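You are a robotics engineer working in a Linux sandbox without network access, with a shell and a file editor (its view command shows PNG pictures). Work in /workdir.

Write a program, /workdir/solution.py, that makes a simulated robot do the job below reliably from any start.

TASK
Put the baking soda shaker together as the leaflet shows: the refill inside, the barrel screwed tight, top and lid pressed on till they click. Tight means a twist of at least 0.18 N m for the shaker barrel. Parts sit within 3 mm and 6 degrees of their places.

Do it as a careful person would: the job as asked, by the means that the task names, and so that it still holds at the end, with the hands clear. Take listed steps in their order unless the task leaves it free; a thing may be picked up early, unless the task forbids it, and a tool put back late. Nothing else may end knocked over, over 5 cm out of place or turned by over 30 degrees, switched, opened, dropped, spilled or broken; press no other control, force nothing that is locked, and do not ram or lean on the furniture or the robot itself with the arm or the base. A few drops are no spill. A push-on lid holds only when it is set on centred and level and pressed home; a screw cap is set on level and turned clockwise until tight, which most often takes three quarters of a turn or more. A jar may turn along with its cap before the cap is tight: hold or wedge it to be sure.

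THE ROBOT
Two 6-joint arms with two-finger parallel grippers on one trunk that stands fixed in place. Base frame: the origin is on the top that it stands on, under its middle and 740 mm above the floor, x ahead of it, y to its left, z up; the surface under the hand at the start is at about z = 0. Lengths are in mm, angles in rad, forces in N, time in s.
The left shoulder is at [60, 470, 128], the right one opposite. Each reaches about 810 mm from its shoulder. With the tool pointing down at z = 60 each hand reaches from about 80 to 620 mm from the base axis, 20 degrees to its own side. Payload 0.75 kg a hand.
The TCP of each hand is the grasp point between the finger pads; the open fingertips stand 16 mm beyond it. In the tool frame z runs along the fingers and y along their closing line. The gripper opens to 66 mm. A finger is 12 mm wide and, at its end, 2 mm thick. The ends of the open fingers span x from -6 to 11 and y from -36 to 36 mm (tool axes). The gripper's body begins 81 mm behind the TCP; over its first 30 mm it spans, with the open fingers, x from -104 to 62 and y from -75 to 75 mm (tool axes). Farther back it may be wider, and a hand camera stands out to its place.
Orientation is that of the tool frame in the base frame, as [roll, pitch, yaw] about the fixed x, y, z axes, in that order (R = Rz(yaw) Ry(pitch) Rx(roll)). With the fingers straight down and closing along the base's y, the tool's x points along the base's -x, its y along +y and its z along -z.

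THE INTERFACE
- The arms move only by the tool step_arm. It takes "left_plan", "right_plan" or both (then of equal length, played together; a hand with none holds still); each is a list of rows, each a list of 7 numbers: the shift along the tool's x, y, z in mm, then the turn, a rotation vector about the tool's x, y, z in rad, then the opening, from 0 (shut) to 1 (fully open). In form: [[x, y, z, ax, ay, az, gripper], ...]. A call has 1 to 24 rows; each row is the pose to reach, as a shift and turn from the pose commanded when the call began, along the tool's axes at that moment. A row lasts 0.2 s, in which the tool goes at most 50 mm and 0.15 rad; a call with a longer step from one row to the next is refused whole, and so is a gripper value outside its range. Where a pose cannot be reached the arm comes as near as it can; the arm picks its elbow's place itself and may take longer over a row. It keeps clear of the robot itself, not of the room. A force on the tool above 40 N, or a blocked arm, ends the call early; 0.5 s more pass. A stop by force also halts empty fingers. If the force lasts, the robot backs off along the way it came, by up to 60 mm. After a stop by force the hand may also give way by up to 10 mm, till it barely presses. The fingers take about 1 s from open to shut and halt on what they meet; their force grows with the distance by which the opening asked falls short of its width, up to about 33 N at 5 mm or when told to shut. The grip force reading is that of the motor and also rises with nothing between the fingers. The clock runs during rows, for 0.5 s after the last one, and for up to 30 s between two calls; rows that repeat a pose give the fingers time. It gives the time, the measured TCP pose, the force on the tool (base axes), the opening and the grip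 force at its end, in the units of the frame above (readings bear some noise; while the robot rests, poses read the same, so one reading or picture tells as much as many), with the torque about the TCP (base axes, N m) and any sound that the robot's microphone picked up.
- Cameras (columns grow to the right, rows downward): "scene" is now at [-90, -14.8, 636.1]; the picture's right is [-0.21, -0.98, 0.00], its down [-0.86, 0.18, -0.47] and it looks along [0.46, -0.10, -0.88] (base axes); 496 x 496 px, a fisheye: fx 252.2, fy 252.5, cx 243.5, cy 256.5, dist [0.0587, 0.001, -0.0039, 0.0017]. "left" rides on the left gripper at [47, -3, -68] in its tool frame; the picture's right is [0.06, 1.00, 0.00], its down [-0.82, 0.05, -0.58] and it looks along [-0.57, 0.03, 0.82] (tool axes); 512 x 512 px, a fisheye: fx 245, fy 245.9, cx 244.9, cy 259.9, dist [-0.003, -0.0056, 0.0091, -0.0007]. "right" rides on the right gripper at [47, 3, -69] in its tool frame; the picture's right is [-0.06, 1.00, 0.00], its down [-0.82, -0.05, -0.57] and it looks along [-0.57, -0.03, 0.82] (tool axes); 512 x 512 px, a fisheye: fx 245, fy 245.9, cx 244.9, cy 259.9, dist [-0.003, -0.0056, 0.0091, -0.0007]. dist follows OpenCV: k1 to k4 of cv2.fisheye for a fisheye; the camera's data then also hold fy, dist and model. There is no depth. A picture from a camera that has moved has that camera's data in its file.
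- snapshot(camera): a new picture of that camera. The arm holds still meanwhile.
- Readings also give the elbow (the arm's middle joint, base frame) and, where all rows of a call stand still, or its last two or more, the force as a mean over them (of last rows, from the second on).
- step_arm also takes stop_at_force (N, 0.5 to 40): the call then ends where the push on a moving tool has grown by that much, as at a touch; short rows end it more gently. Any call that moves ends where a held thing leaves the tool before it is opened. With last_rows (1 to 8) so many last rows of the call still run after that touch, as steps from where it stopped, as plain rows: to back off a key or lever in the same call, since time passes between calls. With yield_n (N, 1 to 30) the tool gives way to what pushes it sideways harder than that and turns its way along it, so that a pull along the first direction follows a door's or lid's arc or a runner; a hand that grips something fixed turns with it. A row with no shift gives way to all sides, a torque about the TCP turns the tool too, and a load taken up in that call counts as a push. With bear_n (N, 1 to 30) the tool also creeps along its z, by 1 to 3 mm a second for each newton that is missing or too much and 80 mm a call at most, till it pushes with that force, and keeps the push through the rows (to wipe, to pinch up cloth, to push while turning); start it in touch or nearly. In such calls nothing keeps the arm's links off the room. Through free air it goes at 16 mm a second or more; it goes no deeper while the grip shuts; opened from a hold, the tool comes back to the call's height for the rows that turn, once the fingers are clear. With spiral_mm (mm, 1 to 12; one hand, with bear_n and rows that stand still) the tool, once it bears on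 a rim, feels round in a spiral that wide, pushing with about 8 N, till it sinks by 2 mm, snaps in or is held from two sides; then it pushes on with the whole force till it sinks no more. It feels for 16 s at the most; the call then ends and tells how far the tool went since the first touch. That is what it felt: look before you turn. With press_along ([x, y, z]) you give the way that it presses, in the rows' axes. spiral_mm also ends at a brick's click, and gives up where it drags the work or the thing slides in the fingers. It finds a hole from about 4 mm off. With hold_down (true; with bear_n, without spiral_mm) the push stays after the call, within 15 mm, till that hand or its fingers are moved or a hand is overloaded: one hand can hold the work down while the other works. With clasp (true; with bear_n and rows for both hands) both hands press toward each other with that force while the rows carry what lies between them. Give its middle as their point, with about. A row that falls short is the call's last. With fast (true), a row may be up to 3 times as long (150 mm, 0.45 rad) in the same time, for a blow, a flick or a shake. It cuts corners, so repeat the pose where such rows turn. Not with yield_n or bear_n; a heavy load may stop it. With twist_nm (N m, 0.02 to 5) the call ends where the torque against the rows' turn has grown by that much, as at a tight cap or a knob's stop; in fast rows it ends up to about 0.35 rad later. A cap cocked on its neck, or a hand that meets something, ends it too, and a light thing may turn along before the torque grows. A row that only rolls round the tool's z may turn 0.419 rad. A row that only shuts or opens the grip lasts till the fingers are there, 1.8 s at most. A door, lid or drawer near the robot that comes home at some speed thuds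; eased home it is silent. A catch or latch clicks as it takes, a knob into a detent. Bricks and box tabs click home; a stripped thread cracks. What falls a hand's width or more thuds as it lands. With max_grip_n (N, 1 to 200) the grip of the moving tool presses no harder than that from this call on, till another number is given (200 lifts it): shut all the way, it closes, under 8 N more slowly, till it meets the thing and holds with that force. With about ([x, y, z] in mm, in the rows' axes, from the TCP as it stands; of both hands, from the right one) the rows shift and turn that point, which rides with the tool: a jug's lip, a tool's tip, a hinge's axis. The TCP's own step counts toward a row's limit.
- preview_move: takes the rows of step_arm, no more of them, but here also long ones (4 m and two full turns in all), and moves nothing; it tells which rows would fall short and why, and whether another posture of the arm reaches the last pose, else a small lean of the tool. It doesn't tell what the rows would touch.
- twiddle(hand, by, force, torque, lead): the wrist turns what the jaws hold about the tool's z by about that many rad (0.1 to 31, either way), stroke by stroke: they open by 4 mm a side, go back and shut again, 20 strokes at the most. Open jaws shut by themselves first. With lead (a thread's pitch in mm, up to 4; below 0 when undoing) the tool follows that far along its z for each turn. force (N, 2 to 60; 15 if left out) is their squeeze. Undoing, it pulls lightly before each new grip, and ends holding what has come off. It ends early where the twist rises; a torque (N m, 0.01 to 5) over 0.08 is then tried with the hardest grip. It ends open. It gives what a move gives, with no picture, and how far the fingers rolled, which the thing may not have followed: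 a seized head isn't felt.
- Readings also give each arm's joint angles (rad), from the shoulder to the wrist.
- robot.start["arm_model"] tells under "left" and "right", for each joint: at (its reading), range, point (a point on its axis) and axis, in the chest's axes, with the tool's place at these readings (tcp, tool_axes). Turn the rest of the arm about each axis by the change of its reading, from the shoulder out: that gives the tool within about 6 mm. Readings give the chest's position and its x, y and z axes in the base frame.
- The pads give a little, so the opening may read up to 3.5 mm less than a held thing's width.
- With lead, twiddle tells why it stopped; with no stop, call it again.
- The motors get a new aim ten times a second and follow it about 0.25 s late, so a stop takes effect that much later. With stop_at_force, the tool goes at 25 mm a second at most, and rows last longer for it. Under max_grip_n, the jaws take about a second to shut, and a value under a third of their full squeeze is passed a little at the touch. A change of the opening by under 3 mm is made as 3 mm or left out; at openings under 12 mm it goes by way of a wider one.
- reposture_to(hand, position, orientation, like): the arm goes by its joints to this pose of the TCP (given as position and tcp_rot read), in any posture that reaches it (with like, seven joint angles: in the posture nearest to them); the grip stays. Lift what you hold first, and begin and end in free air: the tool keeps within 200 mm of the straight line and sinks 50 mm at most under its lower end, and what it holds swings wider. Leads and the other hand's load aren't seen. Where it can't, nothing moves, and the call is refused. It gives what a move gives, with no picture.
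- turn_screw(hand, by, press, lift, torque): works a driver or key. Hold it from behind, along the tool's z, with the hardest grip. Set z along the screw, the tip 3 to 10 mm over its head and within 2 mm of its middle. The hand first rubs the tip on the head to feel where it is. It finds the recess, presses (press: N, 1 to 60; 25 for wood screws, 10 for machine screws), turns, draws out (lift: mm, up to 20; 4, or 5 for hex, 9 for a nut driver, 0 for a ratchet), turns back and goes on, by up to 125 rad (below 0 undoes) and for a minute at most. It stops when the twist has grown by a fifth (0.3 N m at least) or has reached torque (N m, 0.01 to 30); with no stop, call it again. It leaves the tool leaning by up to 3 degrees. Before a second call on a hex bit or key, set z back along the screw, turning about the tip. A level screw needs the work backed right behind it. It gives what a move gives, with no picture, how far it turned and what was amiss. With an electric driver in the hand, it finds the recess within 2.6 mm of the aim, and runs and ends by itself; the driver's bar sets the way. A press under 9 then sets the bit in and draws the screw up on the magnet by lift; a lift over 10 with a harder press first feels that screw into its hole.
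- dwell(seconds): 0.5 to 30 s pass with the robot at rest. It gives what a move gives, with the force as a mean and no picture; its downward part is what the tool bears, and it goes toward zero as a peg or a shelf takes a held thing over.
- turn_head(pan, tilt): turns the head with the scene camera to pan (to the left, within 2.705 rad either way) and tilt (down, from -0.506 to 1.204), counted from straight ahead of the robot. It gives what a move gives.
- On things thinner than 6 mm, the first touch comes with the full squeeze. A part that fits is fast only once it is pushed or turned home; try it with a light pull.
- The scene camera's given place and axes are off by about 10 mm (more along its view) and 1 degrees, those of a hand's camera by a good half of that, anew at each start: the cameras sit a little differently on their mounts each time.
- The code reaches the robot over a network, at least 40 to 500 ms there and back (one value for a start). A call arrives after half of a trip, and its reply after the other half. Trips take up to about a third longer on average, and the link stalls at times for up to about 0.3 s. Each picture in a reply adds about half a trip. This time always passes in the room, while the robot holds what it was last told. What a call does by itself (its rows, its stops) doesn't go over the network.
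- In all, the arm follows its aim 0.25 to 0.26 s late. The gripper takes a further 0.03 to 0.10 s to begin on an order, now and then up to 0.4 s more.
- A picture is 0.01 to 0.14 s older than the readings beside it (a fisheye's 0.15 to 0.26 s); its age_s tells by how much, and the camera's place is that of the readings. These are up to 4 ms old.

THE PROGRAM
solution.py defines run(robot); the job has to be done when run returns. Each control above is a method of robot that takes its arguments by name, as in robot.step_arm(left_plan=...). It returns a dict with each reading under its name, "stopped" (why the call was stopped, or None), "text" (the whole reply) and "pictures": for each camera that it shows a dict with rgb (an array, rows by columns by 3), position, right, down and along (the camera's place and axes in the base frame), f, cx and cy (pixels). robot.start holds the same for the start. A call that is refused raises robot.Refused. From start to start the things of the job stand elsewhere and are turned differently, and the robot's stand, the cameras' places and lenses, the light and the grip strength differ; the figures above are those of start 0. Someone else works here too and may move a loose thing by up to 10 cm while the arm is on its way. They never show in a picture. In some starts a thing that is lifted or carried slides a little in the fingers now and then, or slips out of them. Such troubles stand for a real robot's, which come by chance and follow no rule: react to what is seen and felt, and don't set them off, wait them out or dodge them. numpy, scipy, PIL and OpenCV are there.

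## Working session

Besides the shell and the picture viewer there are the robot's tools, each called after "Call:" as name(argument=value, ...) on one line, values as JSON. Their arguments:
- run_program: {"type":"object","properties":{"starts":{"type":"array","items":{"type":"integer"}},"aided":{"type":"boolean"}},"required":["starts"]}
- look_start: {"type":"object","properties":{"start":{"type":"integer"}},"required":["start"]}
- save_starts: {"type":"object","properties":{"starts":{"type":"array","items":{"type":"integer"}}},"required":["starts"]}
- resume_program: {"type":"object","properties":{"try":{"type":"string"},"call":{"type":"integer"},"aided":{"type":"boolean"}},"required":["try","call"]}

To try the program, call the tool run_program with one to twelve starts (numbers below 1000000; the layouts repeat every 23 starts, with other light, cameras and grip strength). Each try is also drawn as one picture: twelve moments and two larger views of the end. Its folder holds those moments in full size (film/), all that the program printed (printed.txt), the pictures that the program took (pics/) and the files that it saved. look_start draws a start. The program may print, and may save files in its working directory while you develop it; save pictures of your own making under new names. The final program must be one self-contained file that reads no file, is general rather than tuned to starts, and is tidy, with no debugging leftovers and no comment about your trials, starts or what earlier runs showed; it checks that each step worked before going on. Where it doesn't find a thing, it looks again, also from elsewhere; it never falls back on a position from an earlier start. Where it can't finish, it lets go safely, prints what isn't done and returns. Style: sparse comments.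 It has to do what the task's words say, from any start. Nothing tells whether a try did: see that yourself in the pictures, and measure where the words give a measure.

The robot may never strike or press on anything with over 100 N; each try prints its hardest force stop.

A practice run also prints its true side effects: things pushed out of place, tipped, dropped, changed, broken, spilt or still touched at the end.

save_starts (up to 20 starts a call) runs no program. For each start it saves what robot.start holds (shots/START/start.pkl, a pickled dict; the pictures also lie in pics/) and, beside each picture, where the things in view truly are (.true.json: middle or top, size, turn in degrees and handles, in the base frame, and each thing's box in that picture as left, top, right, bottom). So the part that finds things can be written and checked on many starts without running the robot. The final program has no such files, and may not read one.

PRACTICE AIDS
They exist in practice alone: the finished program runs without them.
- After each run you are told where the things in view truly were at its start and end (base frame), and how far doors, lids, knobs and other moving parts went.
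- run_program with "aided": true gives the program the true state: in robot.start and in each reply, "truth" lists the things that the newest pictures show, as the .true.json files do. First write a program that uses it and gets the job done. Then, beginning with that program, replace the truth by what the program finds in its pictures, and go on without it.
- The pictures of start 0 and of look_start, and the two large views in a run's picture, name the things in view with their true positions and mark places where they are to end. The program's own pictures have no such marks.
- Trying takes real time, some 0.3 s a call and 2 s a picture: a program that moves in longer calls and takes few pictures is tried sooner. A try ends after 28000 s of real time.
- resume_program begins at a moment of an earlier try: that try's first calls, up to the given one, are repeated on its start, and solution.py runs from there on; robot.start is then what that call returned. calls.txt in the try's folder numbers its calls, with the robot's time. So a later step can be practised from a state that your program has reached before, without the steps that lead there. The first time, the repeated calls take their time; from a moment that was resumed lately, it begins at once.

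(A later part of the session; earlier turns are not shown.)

```bash
cd /workdir; cat dev/build.py; cat dev/sum.sh; ls dev runs | tail -80
```

```text
import sys,glob
final='final' in sys.argv
extra=[a for a in sys.argv[1:] if a.endswith('.py')]
s=''.join(open(f).read() for f in sorted(glob.glob('/workdir/src/*.py')))
if final: s=''.join(l for l in s.splitlines(True) if not l.rstrip().endswith('#dbg'))
else: s+=''.join('\n'+open(f).read() for f in extra)+'\n'+open('/workdir/dev/dbg.py').read()
if 'peek' in sys.argv: s+='_PEEK=True\n'
for a in sys.argv[1:]:
    if ':' in a:
        import pickle
        run,call=a.split(':'); run,_,st=run.partition('.')
        log=pickle.load(open(glob.glob(f'/workdir/runs/{int(run):03d}_start{st or "*"}')[0]+'/log.pkl','rb'))
        e=[e for e in log if e['kind']=='state' and e['call']==int(call)][-1]; print('resume at',e['label'])
        s+=f"_CALL={call}\n_STATE={e['state']!r}\n"
open('/workdir/solution.py','w').write(s); compile(s,'solution.py','exec'); print(len(s.splitlines()),'lines')
cd /workdir; for d in runs/$(printf %03d $1)_start*; do echo "== $d  snaps $(grep -c "< step_arm .*heard: snap" $d/say.txt) insp $(grep -c INSPECT $d/say.txt) gates $(grep -c ' gate ' $d/say.txt) picks $(grep -c gripped $d/say.txt) twiststop $(grep -c 'torque grew' $d/say.txt)"; grep "FAILED\|  < \|Traceback" $d/say.txt | grep -v "\['heard: snap'\]\|torque grew" | cut -c1-190; done
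006_start10
007_start19
008_start19
009_start19
010_start19
011_start19
012_start19
013_start19
014_start19
014_start4
015_start11
015_start19
015_start4
016_start19
017_start19
018_start19
019_start19
020_start19
021_start19
022_start19
023_start19
024_start19
025_start19
026_start19
027_start19
028_start19
029_start19
030_start19
031_start19
032_start19
033_start19
034_start23
034_start24
034_start25
034_start26
034_start27
034_start28
034_start29
034_start30
034_start31
034_start32
034_start33
034_start34
035_start35
035_start36
035_start37
035_start38
035_start39
035_start40
035_start41
035_start42
035_start43
035_start44
035_start45
036_start19
036_start5
037_start21
037_start5
037_start7
037_start9
038_start47
038_start51
038_start58
038_start61
038_start63
038_start66
038_start67
038_start68
039_start69
039_start71
039_start72
039_start73
039_start75
039_start77
039_start79
039_start80
039_start82
039_start83
039_start85
039_start87
```

```bash
cd /workdir; cat dev/dbg.py | head -120; sed -n 296,307p src/e_job.py
```

```text
import pickle as _pickle, traceback as _tb, time as _time, zlib as _zlib
_LOG = []
_OUT = open('say.txt', 'w')
def TRACE(kind, **k):
    if 'view' in k:
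        v = k.pop('view')
        if kind in ('look', 'scene'):
            v.index = sum(1 for e in _LOG if e['kind'] in ('look', 'scene'))
            k['pic'] = dict(png=cv2.imencode('.png', v.rgb)[1], f=v.focal[0], fy=v.focal[1], cx=v.centre[0], cy=v.centre[1], dist=v.dist, position=v.eye, right=v.R[:, 0], down=v.R[:, 1], along=v.R[:, 2])
        k['index'] = getattr(v, 'index', None)
    for key, x in list(k.items()):
        if isinstance(x, (list, tuple)) and x and isinstance(x[0], Body): k[key] = [(b.name, b.foot, b.axis) for b in x]
    _LOG.append(dict(kind=kind, call=_Spy.n, **k))
def SAY(*a):
    with np.printoptions(precision=1, suppress=True, linewidth=200):
        (lambda *x: print(*x, file=_OUT, flush=True))(f'[{_Spy.n} {_Spy.t:.0f}s v{sum(1 for e in _LOG if e["kind"] in ("look", "scene")) - 1}]', *[round(float(x), 2) if isinstance(x, (float, np.floating)) else x for x in a])
def _plain(x):
    if isinstance(x, (Body, Board, Arm, Job)): return ('OBJ', type(x).__name__, {k: _plain(v) for k, v in x.__dict__.items() if k not in ('robot', 'reply')})
    if isinstance(x, View): return None
    if isinstance(x, dict): return {k: _plain(v) for k, v in x.items()}
    if isinstance(x, list): return [_plain(v) for v in x]
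    return x
def _revive(x, robot):
    if isinstance(x, tuple) and len(x) == 3 and isinstance(x[0], str) and x[0] == 'OBJ':
        o = object.__new__(globals()[x[1]]); o.__dict__.update({k: _revive(v, robot) for k, v in x[2].items()})
        if x[1] in ('Arm', 'Job'): o.robot = robot; o.reply = robot.start
        if x[1] == 'Job': o.arm = [a for a in o.arms if a.side == o.arm.side][0]
        return o
    if isinstance(x, dict): return {k: _revive(v, robot) for k, v in x.items()}
    if isinstance(x, list): return [_revive(v, robot) for v in x]
    return x
def CHECK(job, label):
    SAY('CHECK', label)
    _LOG.append(dict(kind='state', call=_Spy.n, label=label, state=_pickle.dumps((_plain(job), dict(_Spy.truth)))))
def PEEK():
    if globals().get('_PEEK'): _Spy.me.snapshot(camera='scene')
    return ''
def RESUME(robot, job, todo):
    _Spy.me = robot
    if '_STATE' not in globals(): return job, todo
    state, truth = _pickle.loads(_STATE)
    _Spy.truth.update({**truth, **_Spy.truth}); _Spy.n = _CALL
    old = _revive(state, robot)
    for a, b in zip(job.arms, old.arms): b.__dict__.update({**a.__dict__, **b.__dict__})
    old.__dict__.update({**job.__dict__, **old.__dict__})
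    return old, ORDER[old.count:]
NAMES={'shaker cup':'cup','baking soda refill':'refill','shaker seal':'seal','grip band':'band','lump sieve':'sieve','shaker barrel':'barrel','sprinkler top':'top','shaker lid':'lid','shaker board':'board','shaker leaflet':'leaflet'}
LONG={b:a for a,b in NAMES.items()}
def TRUE(n):
    t = _Spy.truth.get(LONG[n])
    return f"T({t['centre'][0]:.0f},{t['centre'][1]:.0f},{t['centre'][2]:.0f} t{t['tilt']} y{t['yaw']:.0f})" if t else ''
def REL(n):
    a, b = _Spy.truth.get(LONG[n]), _Spy.truth.get(LONG['cup'])
    return f"R({a['centre'][0]-b['centre'][0]:.0f},{a['centre'][1]-b['centre'][1]:.0f},{a['centre'][2]-b['centre'][2]+29-SHAPES[n].height/2:.1f} t{a['tilt']})" if a and b else ''
class _Spy:
    truth = {}
    n = 0; t = 0
    def __init__(s, robot): s._r = robot; s.start = robot.start; s.Refused = robot.Refused; s._truth(robot.start)
    def _truth(s, r):
        for t in r.get('truth') or []: s.truth[t['name']] = t
    def __getattr__(s, name):
        f = getattr(s._r, name)
        def call(**k):
            r = f(**k); _Spy.n += 1; _Spy.t = r.get('time_s', _Spy.t); s._truth(r)
            extra = [l for l in r['text'].split('\n') if not l.startswith(('time_s', 'left_', 'right_', 'chest', 'head', 'left joints', 'right joints', 'taken', 'stops so far', 'hardest press'))]
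            if extra or r['stopped']: SAY('  <', name, extra or r['stopped'])
            _LOG.append(dict(kind='call', call=_Spy.n, name=name, args=k, reply={a: b for a, b in r.items() if a not in ('pictures', 'text')}))
            return r
        return call
_run = run
def run(robot):
    _Spy.truth.clear(); _LOG.clear(); _Spy.n = 0
    t0 = _time.time(); c0 = _time.process_time()
    try: _run(_Spy(robot))
    except Exception: SAY(_tb.format_exc()); print(_tb.format_exc()[-300:])
    finally:
        _pickle.dump(_LOG, open('log.pkl', 'wb')); print('real', round(_time.time() - t0), 'cpu', round(_time.process_time() - c0))
        pivot = self.carried.at(hold.height)
        for size, swings in ((size, [0]), (3, [0] if hold.inside else np.arange(-1.2, 1.3, 0.2))):
            guesses = [self.carried.moved(0, rot(arm.R[:, 1] * turn), pivot) for turn in swings]
            tilt = 0.05 if hold.inside and size < 3 else size * np.array([0.3, 1.4, 0.1])
            fit = search(view, guesses, size * np.array([1, 0.2, 1.4]), tilt, screens=screens, R=arm.R, pivot=pivot)
            SAY('  held', self.held.name, fit.match, 'foot', arm.to_tool(fit.body).foot, 'axis', np.degrees(arm.to_tool(fit.body).axis[:2]), 'w', arm.width)  #dbg
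            if fit.match > 0.42:
                break
        if not hold.holds(arm.width) or fit.match < 0.3:
            raise Dropped(f'the {self.held.name} is no longer in the fingers')
        self.held = arm.to_tool(fit.body)
```

```bash
cd /workdir; for d in runs/038_* runs/039_*; do echo "== $d"; grep -n "gripped seal\|INSPECT seal\|FAILED seal" $d/say.txt | cut -c1-200; done
```

```text
== runs/038_start47
101:[158 214s v47] gripped seal 45.1 0.2
132:[195 263s v56] INSPECT seal 0.67 level 48.01 ang 3.44 off 0.24 R(0,1,50.0 t1) T(234,4,38 t0 y53)
147:[217 290s v60] INSPECT seal 0.67 level 40.03 ang 5.76 off 1.8 R(0,1,40.0 t0) T(234,4,38 t0 y53)
== runs/038_start51
120:[180 245s v53] gripped seal 46.9 0.1
150:[216 291s v62] INSPECT seal 0.67 level 39.01 ang 5.43 off 0.94 R(0,1,40.0 t0) T(237,3,38 t0 y-124)
== runs/038_start58
116:[174 232s v52] gripped seal 44.0 0.0
128:[194 249s v58] gripped seal 46.2 0.0
157:[229 292s v67] INSPECT seal 0.65 level 42.0 ang 0.86 off 0.59 R(0,0,40.0 t0) T(289,-1,38 t0 y169)
== runs/038_start61
98:[143 214s v44] gripped seal 44.5 0.0
110:[163 235s v50] gripped seal 45.4 0.1
137:[196 284s v58] INSPECT seal 0.68 level 38.01 ang 4.38 off 0.44 R(0,1,40.0 t0) T(233,0,38 t0 y-4)
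== runs/038_start63
91:[128 182s v39] gripped seal 47.0 0.0
118:[161 227s v47] INSPECT seal 0.69 level 37.53 ang 7.09 off 0.96 R(0,0,40.0 t0) T(263,0,38 t0 y166)
== runs/038_start66
119:[176 314s v53] gripped seal 44.5 0.0
131:[197 345s v59] gripped seal 44.7 0.1
167:[239 409s v71] INSPECT seal 0.63 level 39.5 ang 3.44 off 1.0 R(0,-1,40.0 t0) T(288,-1,38 t0 y10)
== runs/038_start67
103:[160 220s v47] gripped seal 46.5 0.0
133:[195 266s v56] INSPECT seal 0.69 level 40.02 ang 5.23 off 2.14 R(0,1,40.0 t0) T(216,-68,38 t0 y-43)
== runs/038_start68
97:[144 209s v44] gripped seal 44.9 0.0
133:[184 262s v55] INSPECT seal 0.68 level 38.52 ang 5.16 off 1.06 R(-1,1,40.0 t0) T(214,-4,38 t0 y-88)
== runs/039_start69
100:[159 206s v45] gripped seal 46.4 0.0
131:[195 250s v55] INSPECT seal 0.67 level 37.53 ang 7.09 off 0.98 R(0,1,40.0 t0) T(211,7,38 t0 y24)
== runs/039_start71
97:[144 185s v45] gripped seal 46.8 0.2
126:[179 231s v53] INSPECT seal 0.67 level 39.0 ang 1.72 off 0.52 R(0,1,40.0 t0) T(209,-2,38 t0 y-131)
== runs/039_start72
84:[120 184s v38] gripped seal 49.0 0.0
87:[122 186s v39] FAILED seal Dropped('the seal is no longer in the fingers')
97:[141 213s v44] gripped seal 46.4 0.1
126:[176 265s v53] INSPECT seal 0.65 level 39.99 ang 1.72 off 1.7 R(0,1,40.0 t0) T(200,8,38 t0 y66)
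== runs/039_start73
84:[119 175s v38] gripped seal 46.6 0.1
112:[153 223s v46] INSPECT seal 0.66 level 48.08 ang 11.46 off 1.06 R(0,-1,47.0 t14) T(206,8,38 t0 y94)
125:[173 256s v48] INSPECT seal 0.67 level 40.0 ang 1.22 off 0.32 R(1,0,40.0 t0) T(206,7,38 t0 y94)
== runs/039_start75
101:[148 185s v46] gripped seal 46.4 0.0
129:[182 225s v55] INSPECT seal 0.68 level 38.02 ang 5.16 off 0.37 R(0,1,40.0 t0) T(213,15,38 t0 y54)
== runs/039_start77
85:[124 168s v38] gripped seal 46.9 0.3
112:[157 214s v46] INSPECT seal 0.64 level 39.5 ang 3.1 off 1.33 R(-1,1,40.0 t0) T(290,4,38 t0 y110)
== runs/039_start79
85:[128 221s v37] gripped seal 47.5 0.0
88:[130 222s v38] FAILED seal Dropped('the seal is no longer in the fingers')
98:[152 256s v43] gripped seal 45.9 0.1
115:[167 276s v49] FAILED seal Dropped('the seal is no longer in the fingers')
120:[179 299s v51] INSPECT seal 0.66 level 53.01 ang 3.1 off 0.45 R(-1,0,53.0 t4) T(266,-9,38 t0 y-41)
130:[196 326s v53] INSPECT seal 0.67 level 38.03 ang 7.09 off 0.62 R(0,1,40.0 t0) T(266,-9,38 t0 y-41)
== runs/039_start80
85:[124 162s v39] gripped seal 46.9 0.0
116:[161 207s v49] INSPECT seal 0.68 level 39.01 ang 3.44 off 1.03 R(-1,1,40.0 t0) T(206,30,38 t0 y-116)
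== runs/039_start82
121:[192 282s v55] gripped seal 46.5 0.0
147:[224 327s v63] INSPECT seal 0.7 level 40.07 ang 9.25 off 1.76 R(0,0,40.0 t0) T(247,-5,38 t0 y106)
158:[242 355s v67] INSPECT seal 0.7 level 40.02 ang 5.16 off 1.69 R(0,1,40.0 t0) T(247,-7,38 t0 y105)
== runs/039_start83
108:[171 221s v51] gripped seal 47.5 0.0
113:[177 230s v53] FAILED seal Dropped('the seal is no longer in the fingers')
121:[191 253s v57] FAILED seal Failed('the seal is not where it was')
131:[211 285s v62] FAILED seal Failed('the seal or the cup is nowhere to be seen')
141:[231 318s v67] FAILED seal Failed('the seal or the cup is nowhere to be seen')
151:[251 351s v72] FAILED seal Failed('the seal or the cup is nowhere to be seen')
161:[271 384s v77] FAILED seal Failed('the seal or the cup is nowhere to be seen')
171:[291 418s v82] FAILED seal Failed('the seal or the cup is nowhere to be seen')
== runs/039_start85
113:[169 214s v49] gripped seal 46.1 0.0
142:[204 259s v57] INSPECT seal 0.66 level 39.99 ang 1.72 off 1.23 R(0,0,40.0 t0) T(211,3,38 t0 y173)
== runs/039_start87
95:[144 224s v42] gripped seal 45.6 0.0
126:[182 283s v50] INSPECT seal 0.68 level 46.11 ang 13.18 off 0.91 R(1,1,50.0 t16) T(268,-6,38 t0 y82)
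145:[208 319s v55] INSPECT seal 0.67 level 46.51 ang 3.54 off 0.31 R(0,1,50.0 t16) T(268,-6,38 t0 y84)
166:[236 356s v61] INSPECT seal 0.67 level 45.02 ang 5.16 off 0.38 R(0,1,49.0 t18) T(267,-7,38 t0 y85)
181:[258 390s v64] INSPECT seal 0.68 level 46.0 ang 0.86 off 0.26 R(0,1,49.0 t16) T(268,-7,38 t0 y84)
195:[278 421s v66] FAILED seal Failed('the shaker is not where it was')
200:[288 438s v68] INSPECT seal 0.62 level 54.07 ang 11.71 off 1.74 R(0,-1,51.0 t16) T(296,-3,38 t0 y56)
213:[308 475s v70] INSPECT seal 0.68 level 48.08 ang 12.08 off 1.23 R(0,0,49.0 t12) T(295,0,38 t0 y56)
228:[330 512s v73] INSPECT seal 0.68 level 39.52 ang 5.23 off 1.03 R(0,1,40.0 t0) T(294,1,38 t0 y56)
```

```bash
cd /workdir; sed -n 98,125p runs/039_start83/say.txt | cut -c1-220; echo; sed -n 88,230p runs/039_start87/say.txt | cut -c1-200
```

```text
[159 208s v47]   stack 0.61 moved [-2.3  0.   0.6] cup [210.6   9.6   8.4] [-0.4 -0.2] side [0.  0.9]
[159 208s v47] INSPECT refill 0.72 level 5.5 ang 1.26 off 1.7 R(0,0,5.3 t0) T(210,10,38 t0 y89)
[159 208s v47] CHECK seal
[159 208s v47] grip plan seal left room 55.61 lean 0.0 q [ 0.6  0.   2.2 -0.   0.9 -0. ]
[159 208s v47] travel left [308.7 297.3  68. ] room 25.76 z 121.42 7
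[162 213s v48]   find seal 0.73 moved [ 1.2  1.6 -1. ] ang 1.56 tool [ 2.7  5.5 59.6] T(306,300,13 t0 y27)
[164 215s v49]   find seal 0.76 moved [-0.1 -0.2 -0.2] ang 0.34 tool [ 3.1  0.5 33.1] T(306,300,13 t0 y27)
[168 218s v50]   find seal 0.77 moved [ 0.  -0.1  0. ] ang 0.49 tool [ 1.9 -0.9 30. ] T(306,300,13 t0 y27)
[170 219s v51]   find seal 0.79 moved [ 0.1 -0.  -0.1] ang 0.5 tool [ 1.5 -0.9 22.6] T(306,300,13 t0 y27)
[170 219s v51]   miss [-0.5 -0.9  0.9]
[171 221s v51] gripped seal 47.5 0.0
[173 223s v52]   held seal 0.64 foot [ 5.1  0.8 21.5] axis [ 0.5 -0. ] w 47.5
[173 223s v52] CHECK holding seal
[173 223s v52] travel left [257.6  37.4 129.7] room 33.66 z 150.0 17
[177 230s v53]   held seal 0.47 foot [ 5.3  1.2 21.8] axis [ 0.5 -0. ] w 48.5
[177 230s v53] FAILED seal Dropped('the seal is no longer in the fingers')
[179 234s v53] travel left [300. 470. 230.] room 37.34 z 127.93 17
[184 241s v54] survey cup[211.  10.  38.]t0 T(210,10,38 t0 y89) barrel[150. 144.  35.]t13 T(150,143,35 t14 y-4) band[ 275. -362.   23.]t0 T(275,-363,23 t0 y-64) sieve[245. 204.  16.]t0 T(244,202,17 t0 y-173) top[ 248. -2
[186 244s v55] survey cup[211.  10.  38.]t0 T(210,10,38 t0 y89) barrel[150. 144.  35.]t13 T(150,143,35 t14 y-4) band[ 275. -362.   23.]t0 T(275,-363,23 t0 y-64) sieve[245. 204.  16.]t0 T(244,202,17 t0 y-173) top[ 248. -2
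[188 248s v56] survey cup[211.  10.  38.]t0 T(210,10,38 t0 y89) seal[474. 662.   4.]t0 T(290,462,206 t12 y61) barrel[150. 144.  35.]t13 T(150,143,35 t14 y-4) band[ 275. -362.   23.]t0 T(275,-363,23 t0 y-64) sieve[245. 20
[188 248s v56] grip plan seal left room 64.7 lean 0.0 q [-0.4  0.5  1.6 -0.   1.1 -0. ]
[188 248s v56] travel left [475.5 663.1  59. ] room 34.0 z 230.29 8
[191 253s v57]   find seal 0.32 moved [ 0.4 -8.  16.3] ang 6.89 tool [ 5.1 -7.4 42.9] T(469,653,38 t13 y86)
[191 253s v57] FAILED seal Failed('the seal is not where it was')
[193 256s v57] travel left [300. 470. 230.] room 43.61 z 68.81 8
[198 261s v58] survey cup[209.  10.  38.]t0 T(210,10,38 t0 y89) barrel[149. 143.  35.]t12 T(150,143,35 t14 y-4) band[ 278. -365.   23.]t0 T(275,-363,23 t0 y-64) sieve[245. 203.  16.]t0 T(244,202,17 t0 y-173) top[ 250. -2
[200 265s v59] survey cup[209.  10.  38.]t0 T(210,10,38 t0 y89) barrel[149. 143.  35.]t12 T(150,143,35 t14 y-4) band[ 278. -365.   23.]t0 T(275,-363,23 t0 y-64) sieve[245. 203.  16.]t0 T(244,202,17 t0 y-173) top[ 250. -2
[202 269s v60] survey cup[209.  10.  38.]t0 T(210,10,38 t0 y89) barrel[149. 143.  35.]t12 T(150,143,35 t14 y-4) band[ 278. -365.   23.]t0 T(275,-363,23 t0 y-64) sieve[245. 203.  16.]t0 T(244,202,17 t0 y-173) top[ 250. -2

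[132 208s v38] grip plan seal left room 35.21 lean 0.0 q [ 0.9  0.4  1.8 -0.   1.  -0. ]
[132 208s v38] travel left [313.  143.1  68. ] room 35.3 z 119.94 4
[135 214s v39]   find seal 0.79 moved [ 0.2 -0.8  0.5] ang 0.82 tool [ 0.8 -0.3 57.6] T(313,143,13 t0 y119)
[137 216s v40]   find seal 0.8 moved [0.2 0.3 0.4] ang 0.55 tool [ 3.9  0.6 32.6] T(313,143,13 t0 y119)
[140 219s v41]   find seal 0.79 moved [ 0.1  0.  -0. ] ang 0.07 tool [ 2.4  1.  30.2] T(313,143,13 t0 y119)
[142 221s v42]   find seal 0.8 moved [-0.3  0.1  0.2] ang 0.17 tool [ 1.3  0.1 21.5] T(313,143,13 t0 y119)
[142 221s v42]   miss [-0.8  0.1 -0.2]
[144 224s v42] gripped seal 45.6 0.0
[146 226s v43]   held seal 0.69 foot [ 1.1 -0.  21.4] axis [-0.3 -0. ] w 45.6
[146 226s v43] CHECK holding seal
[146 226s v43] travel left [308.6  23.7 130.8] room 33.33 z 150.0 17
[150 234s v44]   held seal 0.65 foot [ 1.1  0.  21.4] axis [-0.3 -0. ] w 45.6
[150 234s v44]   stack 0.84 moved [0.5 0.  1.2] cup [267.7  -6.8   7.8] [ 0. -0.] side [0.  0.1]
[153 237s v45]   held seal 0.62 foot [ 1.1 -0.  21.5] axis [-0.3 -0. ] w 45.6
[153 237s v45]   stack 0.6 moved [-0.4  0.5  0.4] cup [267.3  -6.2   8.6] [0.4 0. ] side [0.  0.6]
[153 237s v45]   gate refill goal 4 gap 5.41 off [-0.5 -1.   0. ] F [ 3.7 -8.8  4.7] R(2,-1,87.0 t0)
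[155 240s v46]   held seal 0.7 foot [ 1.1  0.  21.4] axis [-0.3 -0. ] w 45.6
[155 240s v46]   stack 0.67 moved [0.1 0.2 0.1] cup [267.2  -6.1   8.9] [ 0.4 -0. ] side [0.  0.6]
[155 240s v46]   gate refill goal -4.5 gap -7.1 off [-0.8  0.6  0. ] F [  4.1 -12.9   2.7] R(1,1,74.0 t0)
[157 242s v47]   held seal 0.62 foot [ 1.1 -0.  21.3] axis [-0.3 -0. ] w 45.6
[157 242s v47]   stack 0.56 moved [0.  0.  0.1] cup [267.4  -6.    8.9] [ 0.1 -0. ] side [0.  0.5]
[157 242s v47]   gate cup goal 4 gap 2.64 off [-1.3  1.1  0. ] F [  5.4 -11.5   2.6] R(1,2,60.0 t0)
[159 244s v48]   held seal 0.35 foot [ 2.6  0.  22.8] axis [-0.3 -0. ] w 46.1
[159 244s v48]   held seal 0.81 foot [ 4.4  0.  24.4] axis [-18.1  -0. ] w 46.1
[159 244s v48]   stack 0.49 moved [0.2 0.2 0.2] cup [267.5  -6.    8.8] [-0.3 -0. ] side [0.  0.2]
[159 244s v48]   gate cup goal -4.5 gap -7.93 off [ 0.9 -0.2  0. ] F [-6.4 14.3 -0.5] R(1,0,51.0 t15)
[162 249s v48] travel left [268.2  -7.7 121.2] room 38.89 z 150.0 16
[168 260s v49]   stack 0.62 moved [0.6 0.7 0.1] cup [267.5  -5.    8.9] [-0.1 -0.1] side [0.  0.7]
[168 260s v49]   tips 69.76 [-0.1 -0.7  0. ] R(1,1,50.0 t16)
[170 264s v49]   press 10 level 54.67 tilt [-0.1 -0.2] F [ 0.2 -1.1  4.6]   R(1,1,50.0 t16) T(268,-6,38 t0 y82)
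[171 266s v49]   press 14 level 50.26 tilt [-0.3  0.3] F [-0.7  0.1  7.4]   R(1,1,50.0 t16) T(268,-6,38 t0 y82)
[172 268s v49]   press 18 level 50.05 tilt [-0.   0.3] F [-1.4 -0.3 17.7]   R(1,1,50.0 t16) T(268,-6,38 t0 y82)
[173 270s v49]   press 22 level 50.04 tilt [-0.   0.3] F [ 1.6 -6.9 21.1]   R(1,1,50.0 t16) T(268,-6,38 t0 y82)
[174 271s v49]   press 26 level 50.04 tilt [-0.   0.3] F [-6.1 11.9 20.2]   R(1,1,50.0 t15) T(268,-6,38 t0 y82)
[175 273s v49]   press 29 level 49.93 tilt [0.2 0.3] F [-4.3  6.4 24. ]   R(1,1,50.0 t14) T(268,-6,38 t0 y82)
[176 275s v49]   press 32 level 49.93 tilt [0.2 0.3] F [ 0.3 -5.  30.3]   R(1,1,51.0 t13) T(268,-6,38 t0 y82)
[178 278s v49] travel left [237.2  63.5 119.3] room 19.36 z 130.0 4
[182 283s v50]   stack 0.58 moved [-0.5  0.9  0.4] cup [268.7  -5.8   8.6] [-0.3  0.5] side [0.  0.8 0.7]
[182 283s v50] INSPECT seal 0.68 level 46.11 ang 13.18 off 0.91 R(1,1,50.0 t16) T(268,-6,38 t0 y82)
[182 283s v50] travel left [268.2  -7.  121. ] room 21.06 z 130.0 5
[188 291s v51]   stack 0.58 moved [ 0.2 -1.  -0.3] cup [267.8  -4.9   9.4] [-0.4 -0.2] side [0.  0.7]
[188 291s v51]   tips 64.31 [ 0.6  1.3 -0. ] R(1,1,50.0 t15)
[190 293s v52]   stack 0.6 moved [-0.1 -0.1 -0.3] cup [267.2  -5.3   9.3] [0.1 0.1] side [0.  0.7]
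[190 293s v52]   tips 64.38 [0.5 1.2 0. ] R(1,1,50.0 t15)
[192 294s v53]   stack 0.59 moved [-0.2 -0.2 -0.2] cup [267.1  -5.3   9.2] [-0.1 -0.2] side [0.  0.6]
[192 294s v53]   tips 64.32 [-0.3  1.3  0. ] R(0,1,50.0 t15)
[194 296s v54]   stack 0.56 moved [ 0.1 -0.1 -0.3] cup [266.8  -5.3   9.3] [ 0.1 -0.1] side [0.  0.7]
[194 296s v54]   tips 64.63 [ 0.3  0.4 -0. ] R(0,1,50.0 t15)
[196 300s v54]   press 10 level 52.12 tilt [-0.2 -0.2] F [-5.3 10.4  3.6]   R(0,1,50.0 t16) T(268,-6,38 t0 y84)
[197 302s v54]   press 14 level 50.92 tilt [-0.2 -0.1] F [ 2.  -6.4 12.3]   R(0,1,50.0 t16) T(268,-6,38 t0 y84)
[198 304s v54]   press 18 level 50.82 tilt [-0.2 -0.1] F [ 0.4 -0.3 15.2]   R(0,1,50.0 t16) T(268,-6,38 t0 y84)
[199 306s v54]   press 22 level 50.72 tilt [-0.2 -0.1] F [ 0.3 -2.1 20.4]   R(0,1,50.0 t16) T(268,-6,38 t0 y84)
[200 308s v54]   press 26 level 50.72 tilt [-0.2 -0. ] F [-5.2  9.8 18.6]   R(0,1,50.0 t16) T(268,-6,38 t0 y84)
[201 309s v54]   press 29 level 50.62 tilt [-0.2 -0. ] F [ 3.5 -7.5 29.2]   R(0,1,50.0 t16) T(268,-6,38 t0 y84)
[202 311s v54]   press 32 level 50.62 tilt [-0.2 -0. ] F [ 1.2 -3.7 28.5]   R(0,1,50.0 t16) T(268,-6,38 t0 y84)
[204 314s v54] travel left [237.1  63.3 119.7] room 38.25 z 150.0 5
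[208 319s v55]   stack 0.61 moved [-0.2 -0.   0.5] cup [267.3  -6.1   8.5] [-0.3  0.5] side [0.  0.7 0.6]
[208 319s v55] INSPECT seal 0.67 level 46.51 ang 3.54 off 0.31 R(0,1,50.0 t16) T(268,-6,38 t0 y84)
[208 319s v55] travel left [267.5  -7.  120.8] room 22.95 z 130.0 3
[214 327s v56]   stack 0.5 moved [-0.4 -0.2 -0.2] cup [266.9  -5.7   9.2] [ 0.  -0.2] side [0.  0.5]
[214 327s v56]   tips 61.3 [ 1.9  0.5 -0. ] R(0,1,50.0 t16)
[216 329s v57]   stack 0.56 moved [ 0.3 -0.1 -0.3] cup [266.6  -5.9   9.3] [0.1 0.1] side [0.  0.6]
[216 329s v57]   tips 61.0 [1.2 0.3 0. ] R(-1,1,50.0 t18)
[218 330s v58]   stack 0.56 moved [ 0.2 -0.3 -0.1] cup [266.3  -5.8   9.1] [0.1 0. ] side [0.  0.5]
[218 330s v58]   tips 61.61 [-1.5  0.3  0. ] R(0,1,50.0 t18)
[220 332s v59]   stack 0.58 moved [-0.2  0.1 -0.2] cup [266.3  -6.1   9.2] [0.2 0.2] side [0.  0.7]
[220 332s v59]   tips 61.67 [-1.7  0.2  0. ] R(0,1,50.0 t18)
[222 334s v60]   stack 0.56 moved [ 0.  -0.3 -0.3] cup [266.   -6.2   9.3] [0.2 0.2] side [0.  0.2]
[222 334s v60]   tips 61.87 [ 0.2 -0.   0. ] R(0,1,50.0 t18)
[224 338s v60]   press 10 level 50.63 tilt [-0.1 -0. ] F [ 1.2 -2.6  7.3]   R(0,1,49.0 t17) T(267,-7,38 t0 y85)
[225 340s v60]   press 14 level 50.53 tilt [-0.1  0. ] F [-2.8  6.4  9.5]   R(0,1,49.0 t17) T(267,-7,38 t0 y85)
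[226 342s v60]   press 18 level 50.43 tilt [-0.1  0.1] F [ 2.8 -6.4 18.8]   R(0,1,49.0 t17) T(267,-7,38 t0 y85)
[227 344s v60]   press 22 level 50.34 tilt [-0.2  0. ] F [ 3.3 -7.1 21.4]   R(0,1,49.0 t17) T(267,-7,38 t0 y85)
[228 346s v60]   press 26 level 50.33 tilt [-0.1  0.1] F [-4.1 11.  19.4]   R(0,1,49.0 t17) T(267,-7,38 t0 y85)
[229 347s v60]   press 29 level 50.13 tilt [-0.2  0.1] F [ 3.  -7.1 29. ]   R(0,1,49.0 t17) T(267,-7,38 t0 y85)
[230 349s v60]   press 32 level 50.14 tilt [-0.1 -0. ] F [  5.  -10.6  33.6]   R(0,1,49.0 t18) T(267,-7,38 t0 y85)
[232 352s v60] travel left [236.5  62.9 119.7] room 19.42 z 130.0 3
[236 356s v61]   stack 0.62 moved [-0.5  0.4  0.5] cup [267.6  -6.8   8.5] [-0.9  0.5] side [0.  1.  0.9]
[236 356s v61] INSPECT seal 0.67 level 45.02 ang 5.16 off 0.38 R(0,1,49.0 t18) T(267,-7,38 t0 y85)
[236 356s v61] travel left [265.9  -8.  120.9] room 20.23 z 130.0 6
[242 365s v62]   stack 0.53 moved [ 0.  -0.2 -0.4] cup [266.7  -6.3   9.4] [-0.2  0. ] side [0.  0.9]
[242 365s v62]   tips 60.32 [0.4 0.9 0. ] R(0,1,49.0 t17)
[244 366s v63]   stack 0.61 moved [ 0.3  0.  -0.3] cup [266.7  -6.1   9.3] [-0.1  0.1] side [0.  0.8]
[244 366s v63]   tips 61.26 [ 0.7 -0.   0. ] R(0,1,49.0 t17)
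[246 371s v63]   press 10 level 50.77 tilt [-0.1  0.4] F [-2.7  9.2  2.7]   R(0,1,49.0 t16) T(268,-7,38 t0 y84)
[247 372s v63]   press 14 level 50.27 tilt [-0.1  0.3] F [ 2.9 -6.2 13.2]   R(0,1,49.0 t16) T(268,-7,38 t0 y84)
[248 374s v63]   press 18 level 50.28 tilt [-0.1  0.2] F [-3.3  6.8 12. ]   R(0,1,49.0 t16) T(268,-7,38 t0 y84)
[249 376s v63]   press 22 level 50.17 tilt [0.  0.3] F [-2.3  4.8 15.9]   R(0,1,49.0 t16) T(268,-7,38 t0 y84)
[250 378s v63]   press 26 level 50.07 tilt [-0.   0.2] F [-0.3  2.9 21.3]   R(0,1,49.0 t16) T(268,-7,38 t0 y84)
[251 380s v63]   press 29 level 50.08 tilt [-0.   0.1] F [-1.7  4.7 22.9]   R(0,1,49.0 t16) T(268,-7,38 t0 y84)
[252 382s v63]   press 32 level 49.97 tilt [-0.   0.2] F [-2.6  6.3 24.2]   R(0,1,49.0 t16) T(268,-7,38 t0 y84)
[254 385s v63] travel left [236.6  62.8 119.7] room 38.28 z 150.0 6
[258 390s v64]   stack 0.61 moved [-0.8  0.4  0.6] cup [268.   -7.2   8.4] [-0.7  0.6] side [0.  0.8 1. ]
[258 390s v64] INSPECT seal 0.68 level 46.0 ang 0.86 off 0.26 R(0,1,49.0 t16) T(268,-7,38 t0 y84)
[258 390s v64] travel left [267.6  -8.  120.8] room 22.85 z 130.0 3
[264 398s v65]   stack 0.53 moved [ 0.4 -0.2 -0.4] cup [266.8  -6.    9.4] [ 0.1 -0.3] side [0.  0.5]
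[264 398s v65]   tips 62.17 [-0.5  0.1  0. ] R(0,1,49.0 t15)
[266 402s v65]   press 10 level 46.99 tilt [-0.2  0.4] F [ 1.3 -4.7  6.2]   R(0,0,48.0 t12) T(268,-7,38 t0 y84)
[267 404s v65]   press 14 level 45.38 tilt [-0.1  0.5] F [ 0.6 -0.3  9.4]   R(0,1,48.0 t12) T(268,-7,38 t0 y84)
[268 406s v65]   press 18 level 42.61 tilt [-0.5  0.5] F [ 0.6 -2.4  9.8]   R(0,0,47.0 t12) T(268,-7,38 t0 y84)
[269 408s v65]   press 22 level 42.2 tilt [-0.4  0.7] F [-4.4 11.3 17.6]   R(0,0,46.0 t12) T(268,-7,38 t0 y83)
[270 410s v65]   press 26 level 41.51 tilt [-0.3  0.4] F [ 2.2 -6.8 24.4]   R(0,0,46.0 t12) T(268,-7,38 t0 y83)
[271 411s v65]   press 29 level 41.09 tilt [-0.1  0.4] F [-0.1 -1.8 25.1]   R(0,0,45.0 t11) T(268,-7,38 t0 y83)
[272 413s v65]   press 32 level 40.99 tilt [0.  0.4] F [ 2.5 -7.7 34.4]   R(0,0,45.0 t11) T(268,-7,38 t0 y83)
[274 416s v65] travel left [237.1  62.2 119.7] room 18.94 z 130.0 3
[278 421s v66]   stack 0.16 moved [-2.8  4.   0.3] cup [271.8  -7.1   8.7] [-0.1 -0.2] side [0.  0.3 0.3]
[278 421s v66]   stack 0.17 moved [-3.7  8.  -0.6] cup [276.3  -5.9   9.6] [-0.6 -0.6] side [0.  0.3 0.7]
[278 421s v66] FAILED seal Failed('the shaker is not where it was')
[280 424s v66] travel left [300. 470. 230.] room 59.27 z 126.83 12
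[285 431s v67] survey cup[297.  -2.  38.]t0 T(296,-3,38 t0 y56) barrel[146. 246.  35.]t14 T(146,246,36 t15 y-86) band[ 218. -224.   23.]t0 T(217,-225,23 t0 y106) sieve[ 304. -148.   16.]t0 T(302,-148,
[285 431s v67] travel left [263.7  64.8 119.4] room 55.7 z 230.86 12
[288 438s v68]   stack 0.54 moved [-0.9 -2.8  0.6] cup [295.6  -3.6   8.4] [-0.2 -0.7] side [0.  0.4 0.5]
[288 438s v68] INSPECT seal 0.62 level 54.07 ang 11.71 off 1.74 R(0,-1,51.0 t16) T(296,-3,38 t0 y56)
[288 438s v68] travel left [293.5  -5.8 120.8] room 22.46 z 130.0 22
[294 450s v69]   stack 0.59 moved [ 0.6 -1.3  0.7] cup [295.4  -2.4   8.3] [-0.2 -0.4] side [0. 1.]
[294 450s v69]   tips 73.79 [-0.4  0.6  0. ] R(0,-1,51.0 t16)
[296 454s v69]   press 10 level 54.76 tilt [-0.1  0.5] F [ 0.8 -0.5  4.3]   R(0,-1,50.0 t15) T(296,-3,38 t0 y56)
[297 455s v69]   press 14 level 51.26 tilt [-0.2  0.6] F [-0.8  1.4  7.9]   R(0,-1,50.0 t15) T(296,-3,38 t0 y56)
[298 458s v69]   press 18 level 46.56 tilt [-0.4  0.7] F [-2.   3.3  7.1]   R(1,-1,51.0 t12) T(295,-3,38 t0 y56)
[299 460s v69]   press 22 level 43.77 tilt [-0.3  0.6] F [-2.9  7.9 14.4]   R(1,-1,50.0 t15) T(295,-3,38 t0 y56)
[300 461s v69]   press 26 level 43.48 tilt [-0.1  0.3] F [ 4.8 -6.3 24.6]   R(0,-1,50.0 t15) T(296,-3,38 t0 y56)
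[301 463s v69]   press 29 level 43.29 tilt [-0.1  0.2] F [-6.2 11.6 18.3]   R(0,-1,50.0 t15) T(296,-3,38 t0 y56)
[302 465s v69]   press 32 level 43.28 tilt [-0.1  0.3] F [-7.5 13.4 20.8]   R(0,-1,50.0 t15) T(296,-3,38 t0 y56)
[304 468s v69] travel left [261.6  63.9 118.7] room 38.95 z 150.0 15
[308 475s v70]   stack 0.58 moved [1.9 1.2 1. ] cup [294.7  -0.4   8. ] [ 0.8 -0.1] side [0.  0.8 0.4]
[308 475s v70] INSPECT seal 0.68 level 48.08 ang 12.08 off 1.23 R(0,0,49.0 t12) T(295,0,38 t0 y56)
[308 475s v70] travel left [294.6  -2.1 120.4] room 20.55 z 130.0 19
[314 486s v71]   stack 0.57 moved [ 0.1 -1.8 -0. ] cup [294.4   0.7   9. ] [-0.1  0. ] side [0.  0.7]
[314 486s v71]   tips 64.13 [ 0.4  2.4 -0. ] R(0,0,49.0 t12)
[316 488s v72]   stack 0.5 moved [-0.5 -0.6  0.8] cup [293.5   1.1   8.2] [ 0.  -0.3] side [0.  0.4]
[316 488s v72]   tips 64.36 [-0.1  0.9 -0. ] R(0,0,48.0 t11)
[318 492s v72]   press 10 level 50.75 tilt [-0.1  0. ] F [-2.   4.7  2.7]   R(0,0,47.0 t6) T(295,0,38 t0 y56)
[319 494s v72]   press 14 level 46.44 tilt [-0.2  0.2] F [-3.6  6.8  5.1]   R(0,0,45.0 t5) T(295,0,38 t0 y56)
[320 495s v72]   press 18 level 42.75 tilt [0.  0.1] F [ 5.  -9.9 12.5]   R(0,1,42.0 t0) T(295,0,38 t0 y56)
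[321 497s v72]   press 22 level 41.05 tilt [0.1 0. ] F [ 2.1 -5.2 17.7]   R(0,1,40.0 t0) T(295,0,38 t0 y56)
[322 499s v72]   press 26 level 41.06 tilt [-0.  -0.2] F [ 0.7  1.3 22.7]   R(0,0,40.0 t0) T(295,1,38 t0 y56)
[323 501s v72]   press 29 level 41.05 tilt [ 0.  -0.1] F [ 1.8 -5.4 26.6]   R(0,0,40.0 t0) T(295,1,38 t0 y56)
[324 503s v72]   press 32 level 40.96 tilt [-0.  -0.2] F [ 1.2 -2.9 28.6]   R(0,0,40.0 t0) T(295,1,38 t0 y56)
[326 506s v72] travel left [260.1  67.7 118.6] room 39.3 z 150.0 13
[330 512s v73]   stack 0.61 moved [-0.3  0.9  0.2] cup [293.9   0.5   8.8] [0.5 0.5] side [0.  0.6 1.7]
[330 512s v73] INSPECT seal 0.68 level 39.52 ang 5.23 off 1.03 R(0,1,40.0 t0) T(294,1,38 t0 y56)
[330 512s v73] CHECK barrel
[330 512s v73] grip plan barrel left room 79.22 lean 0.0 q [ 1.4 -0.2  2.5 -0.3  0.9  1.6]
```

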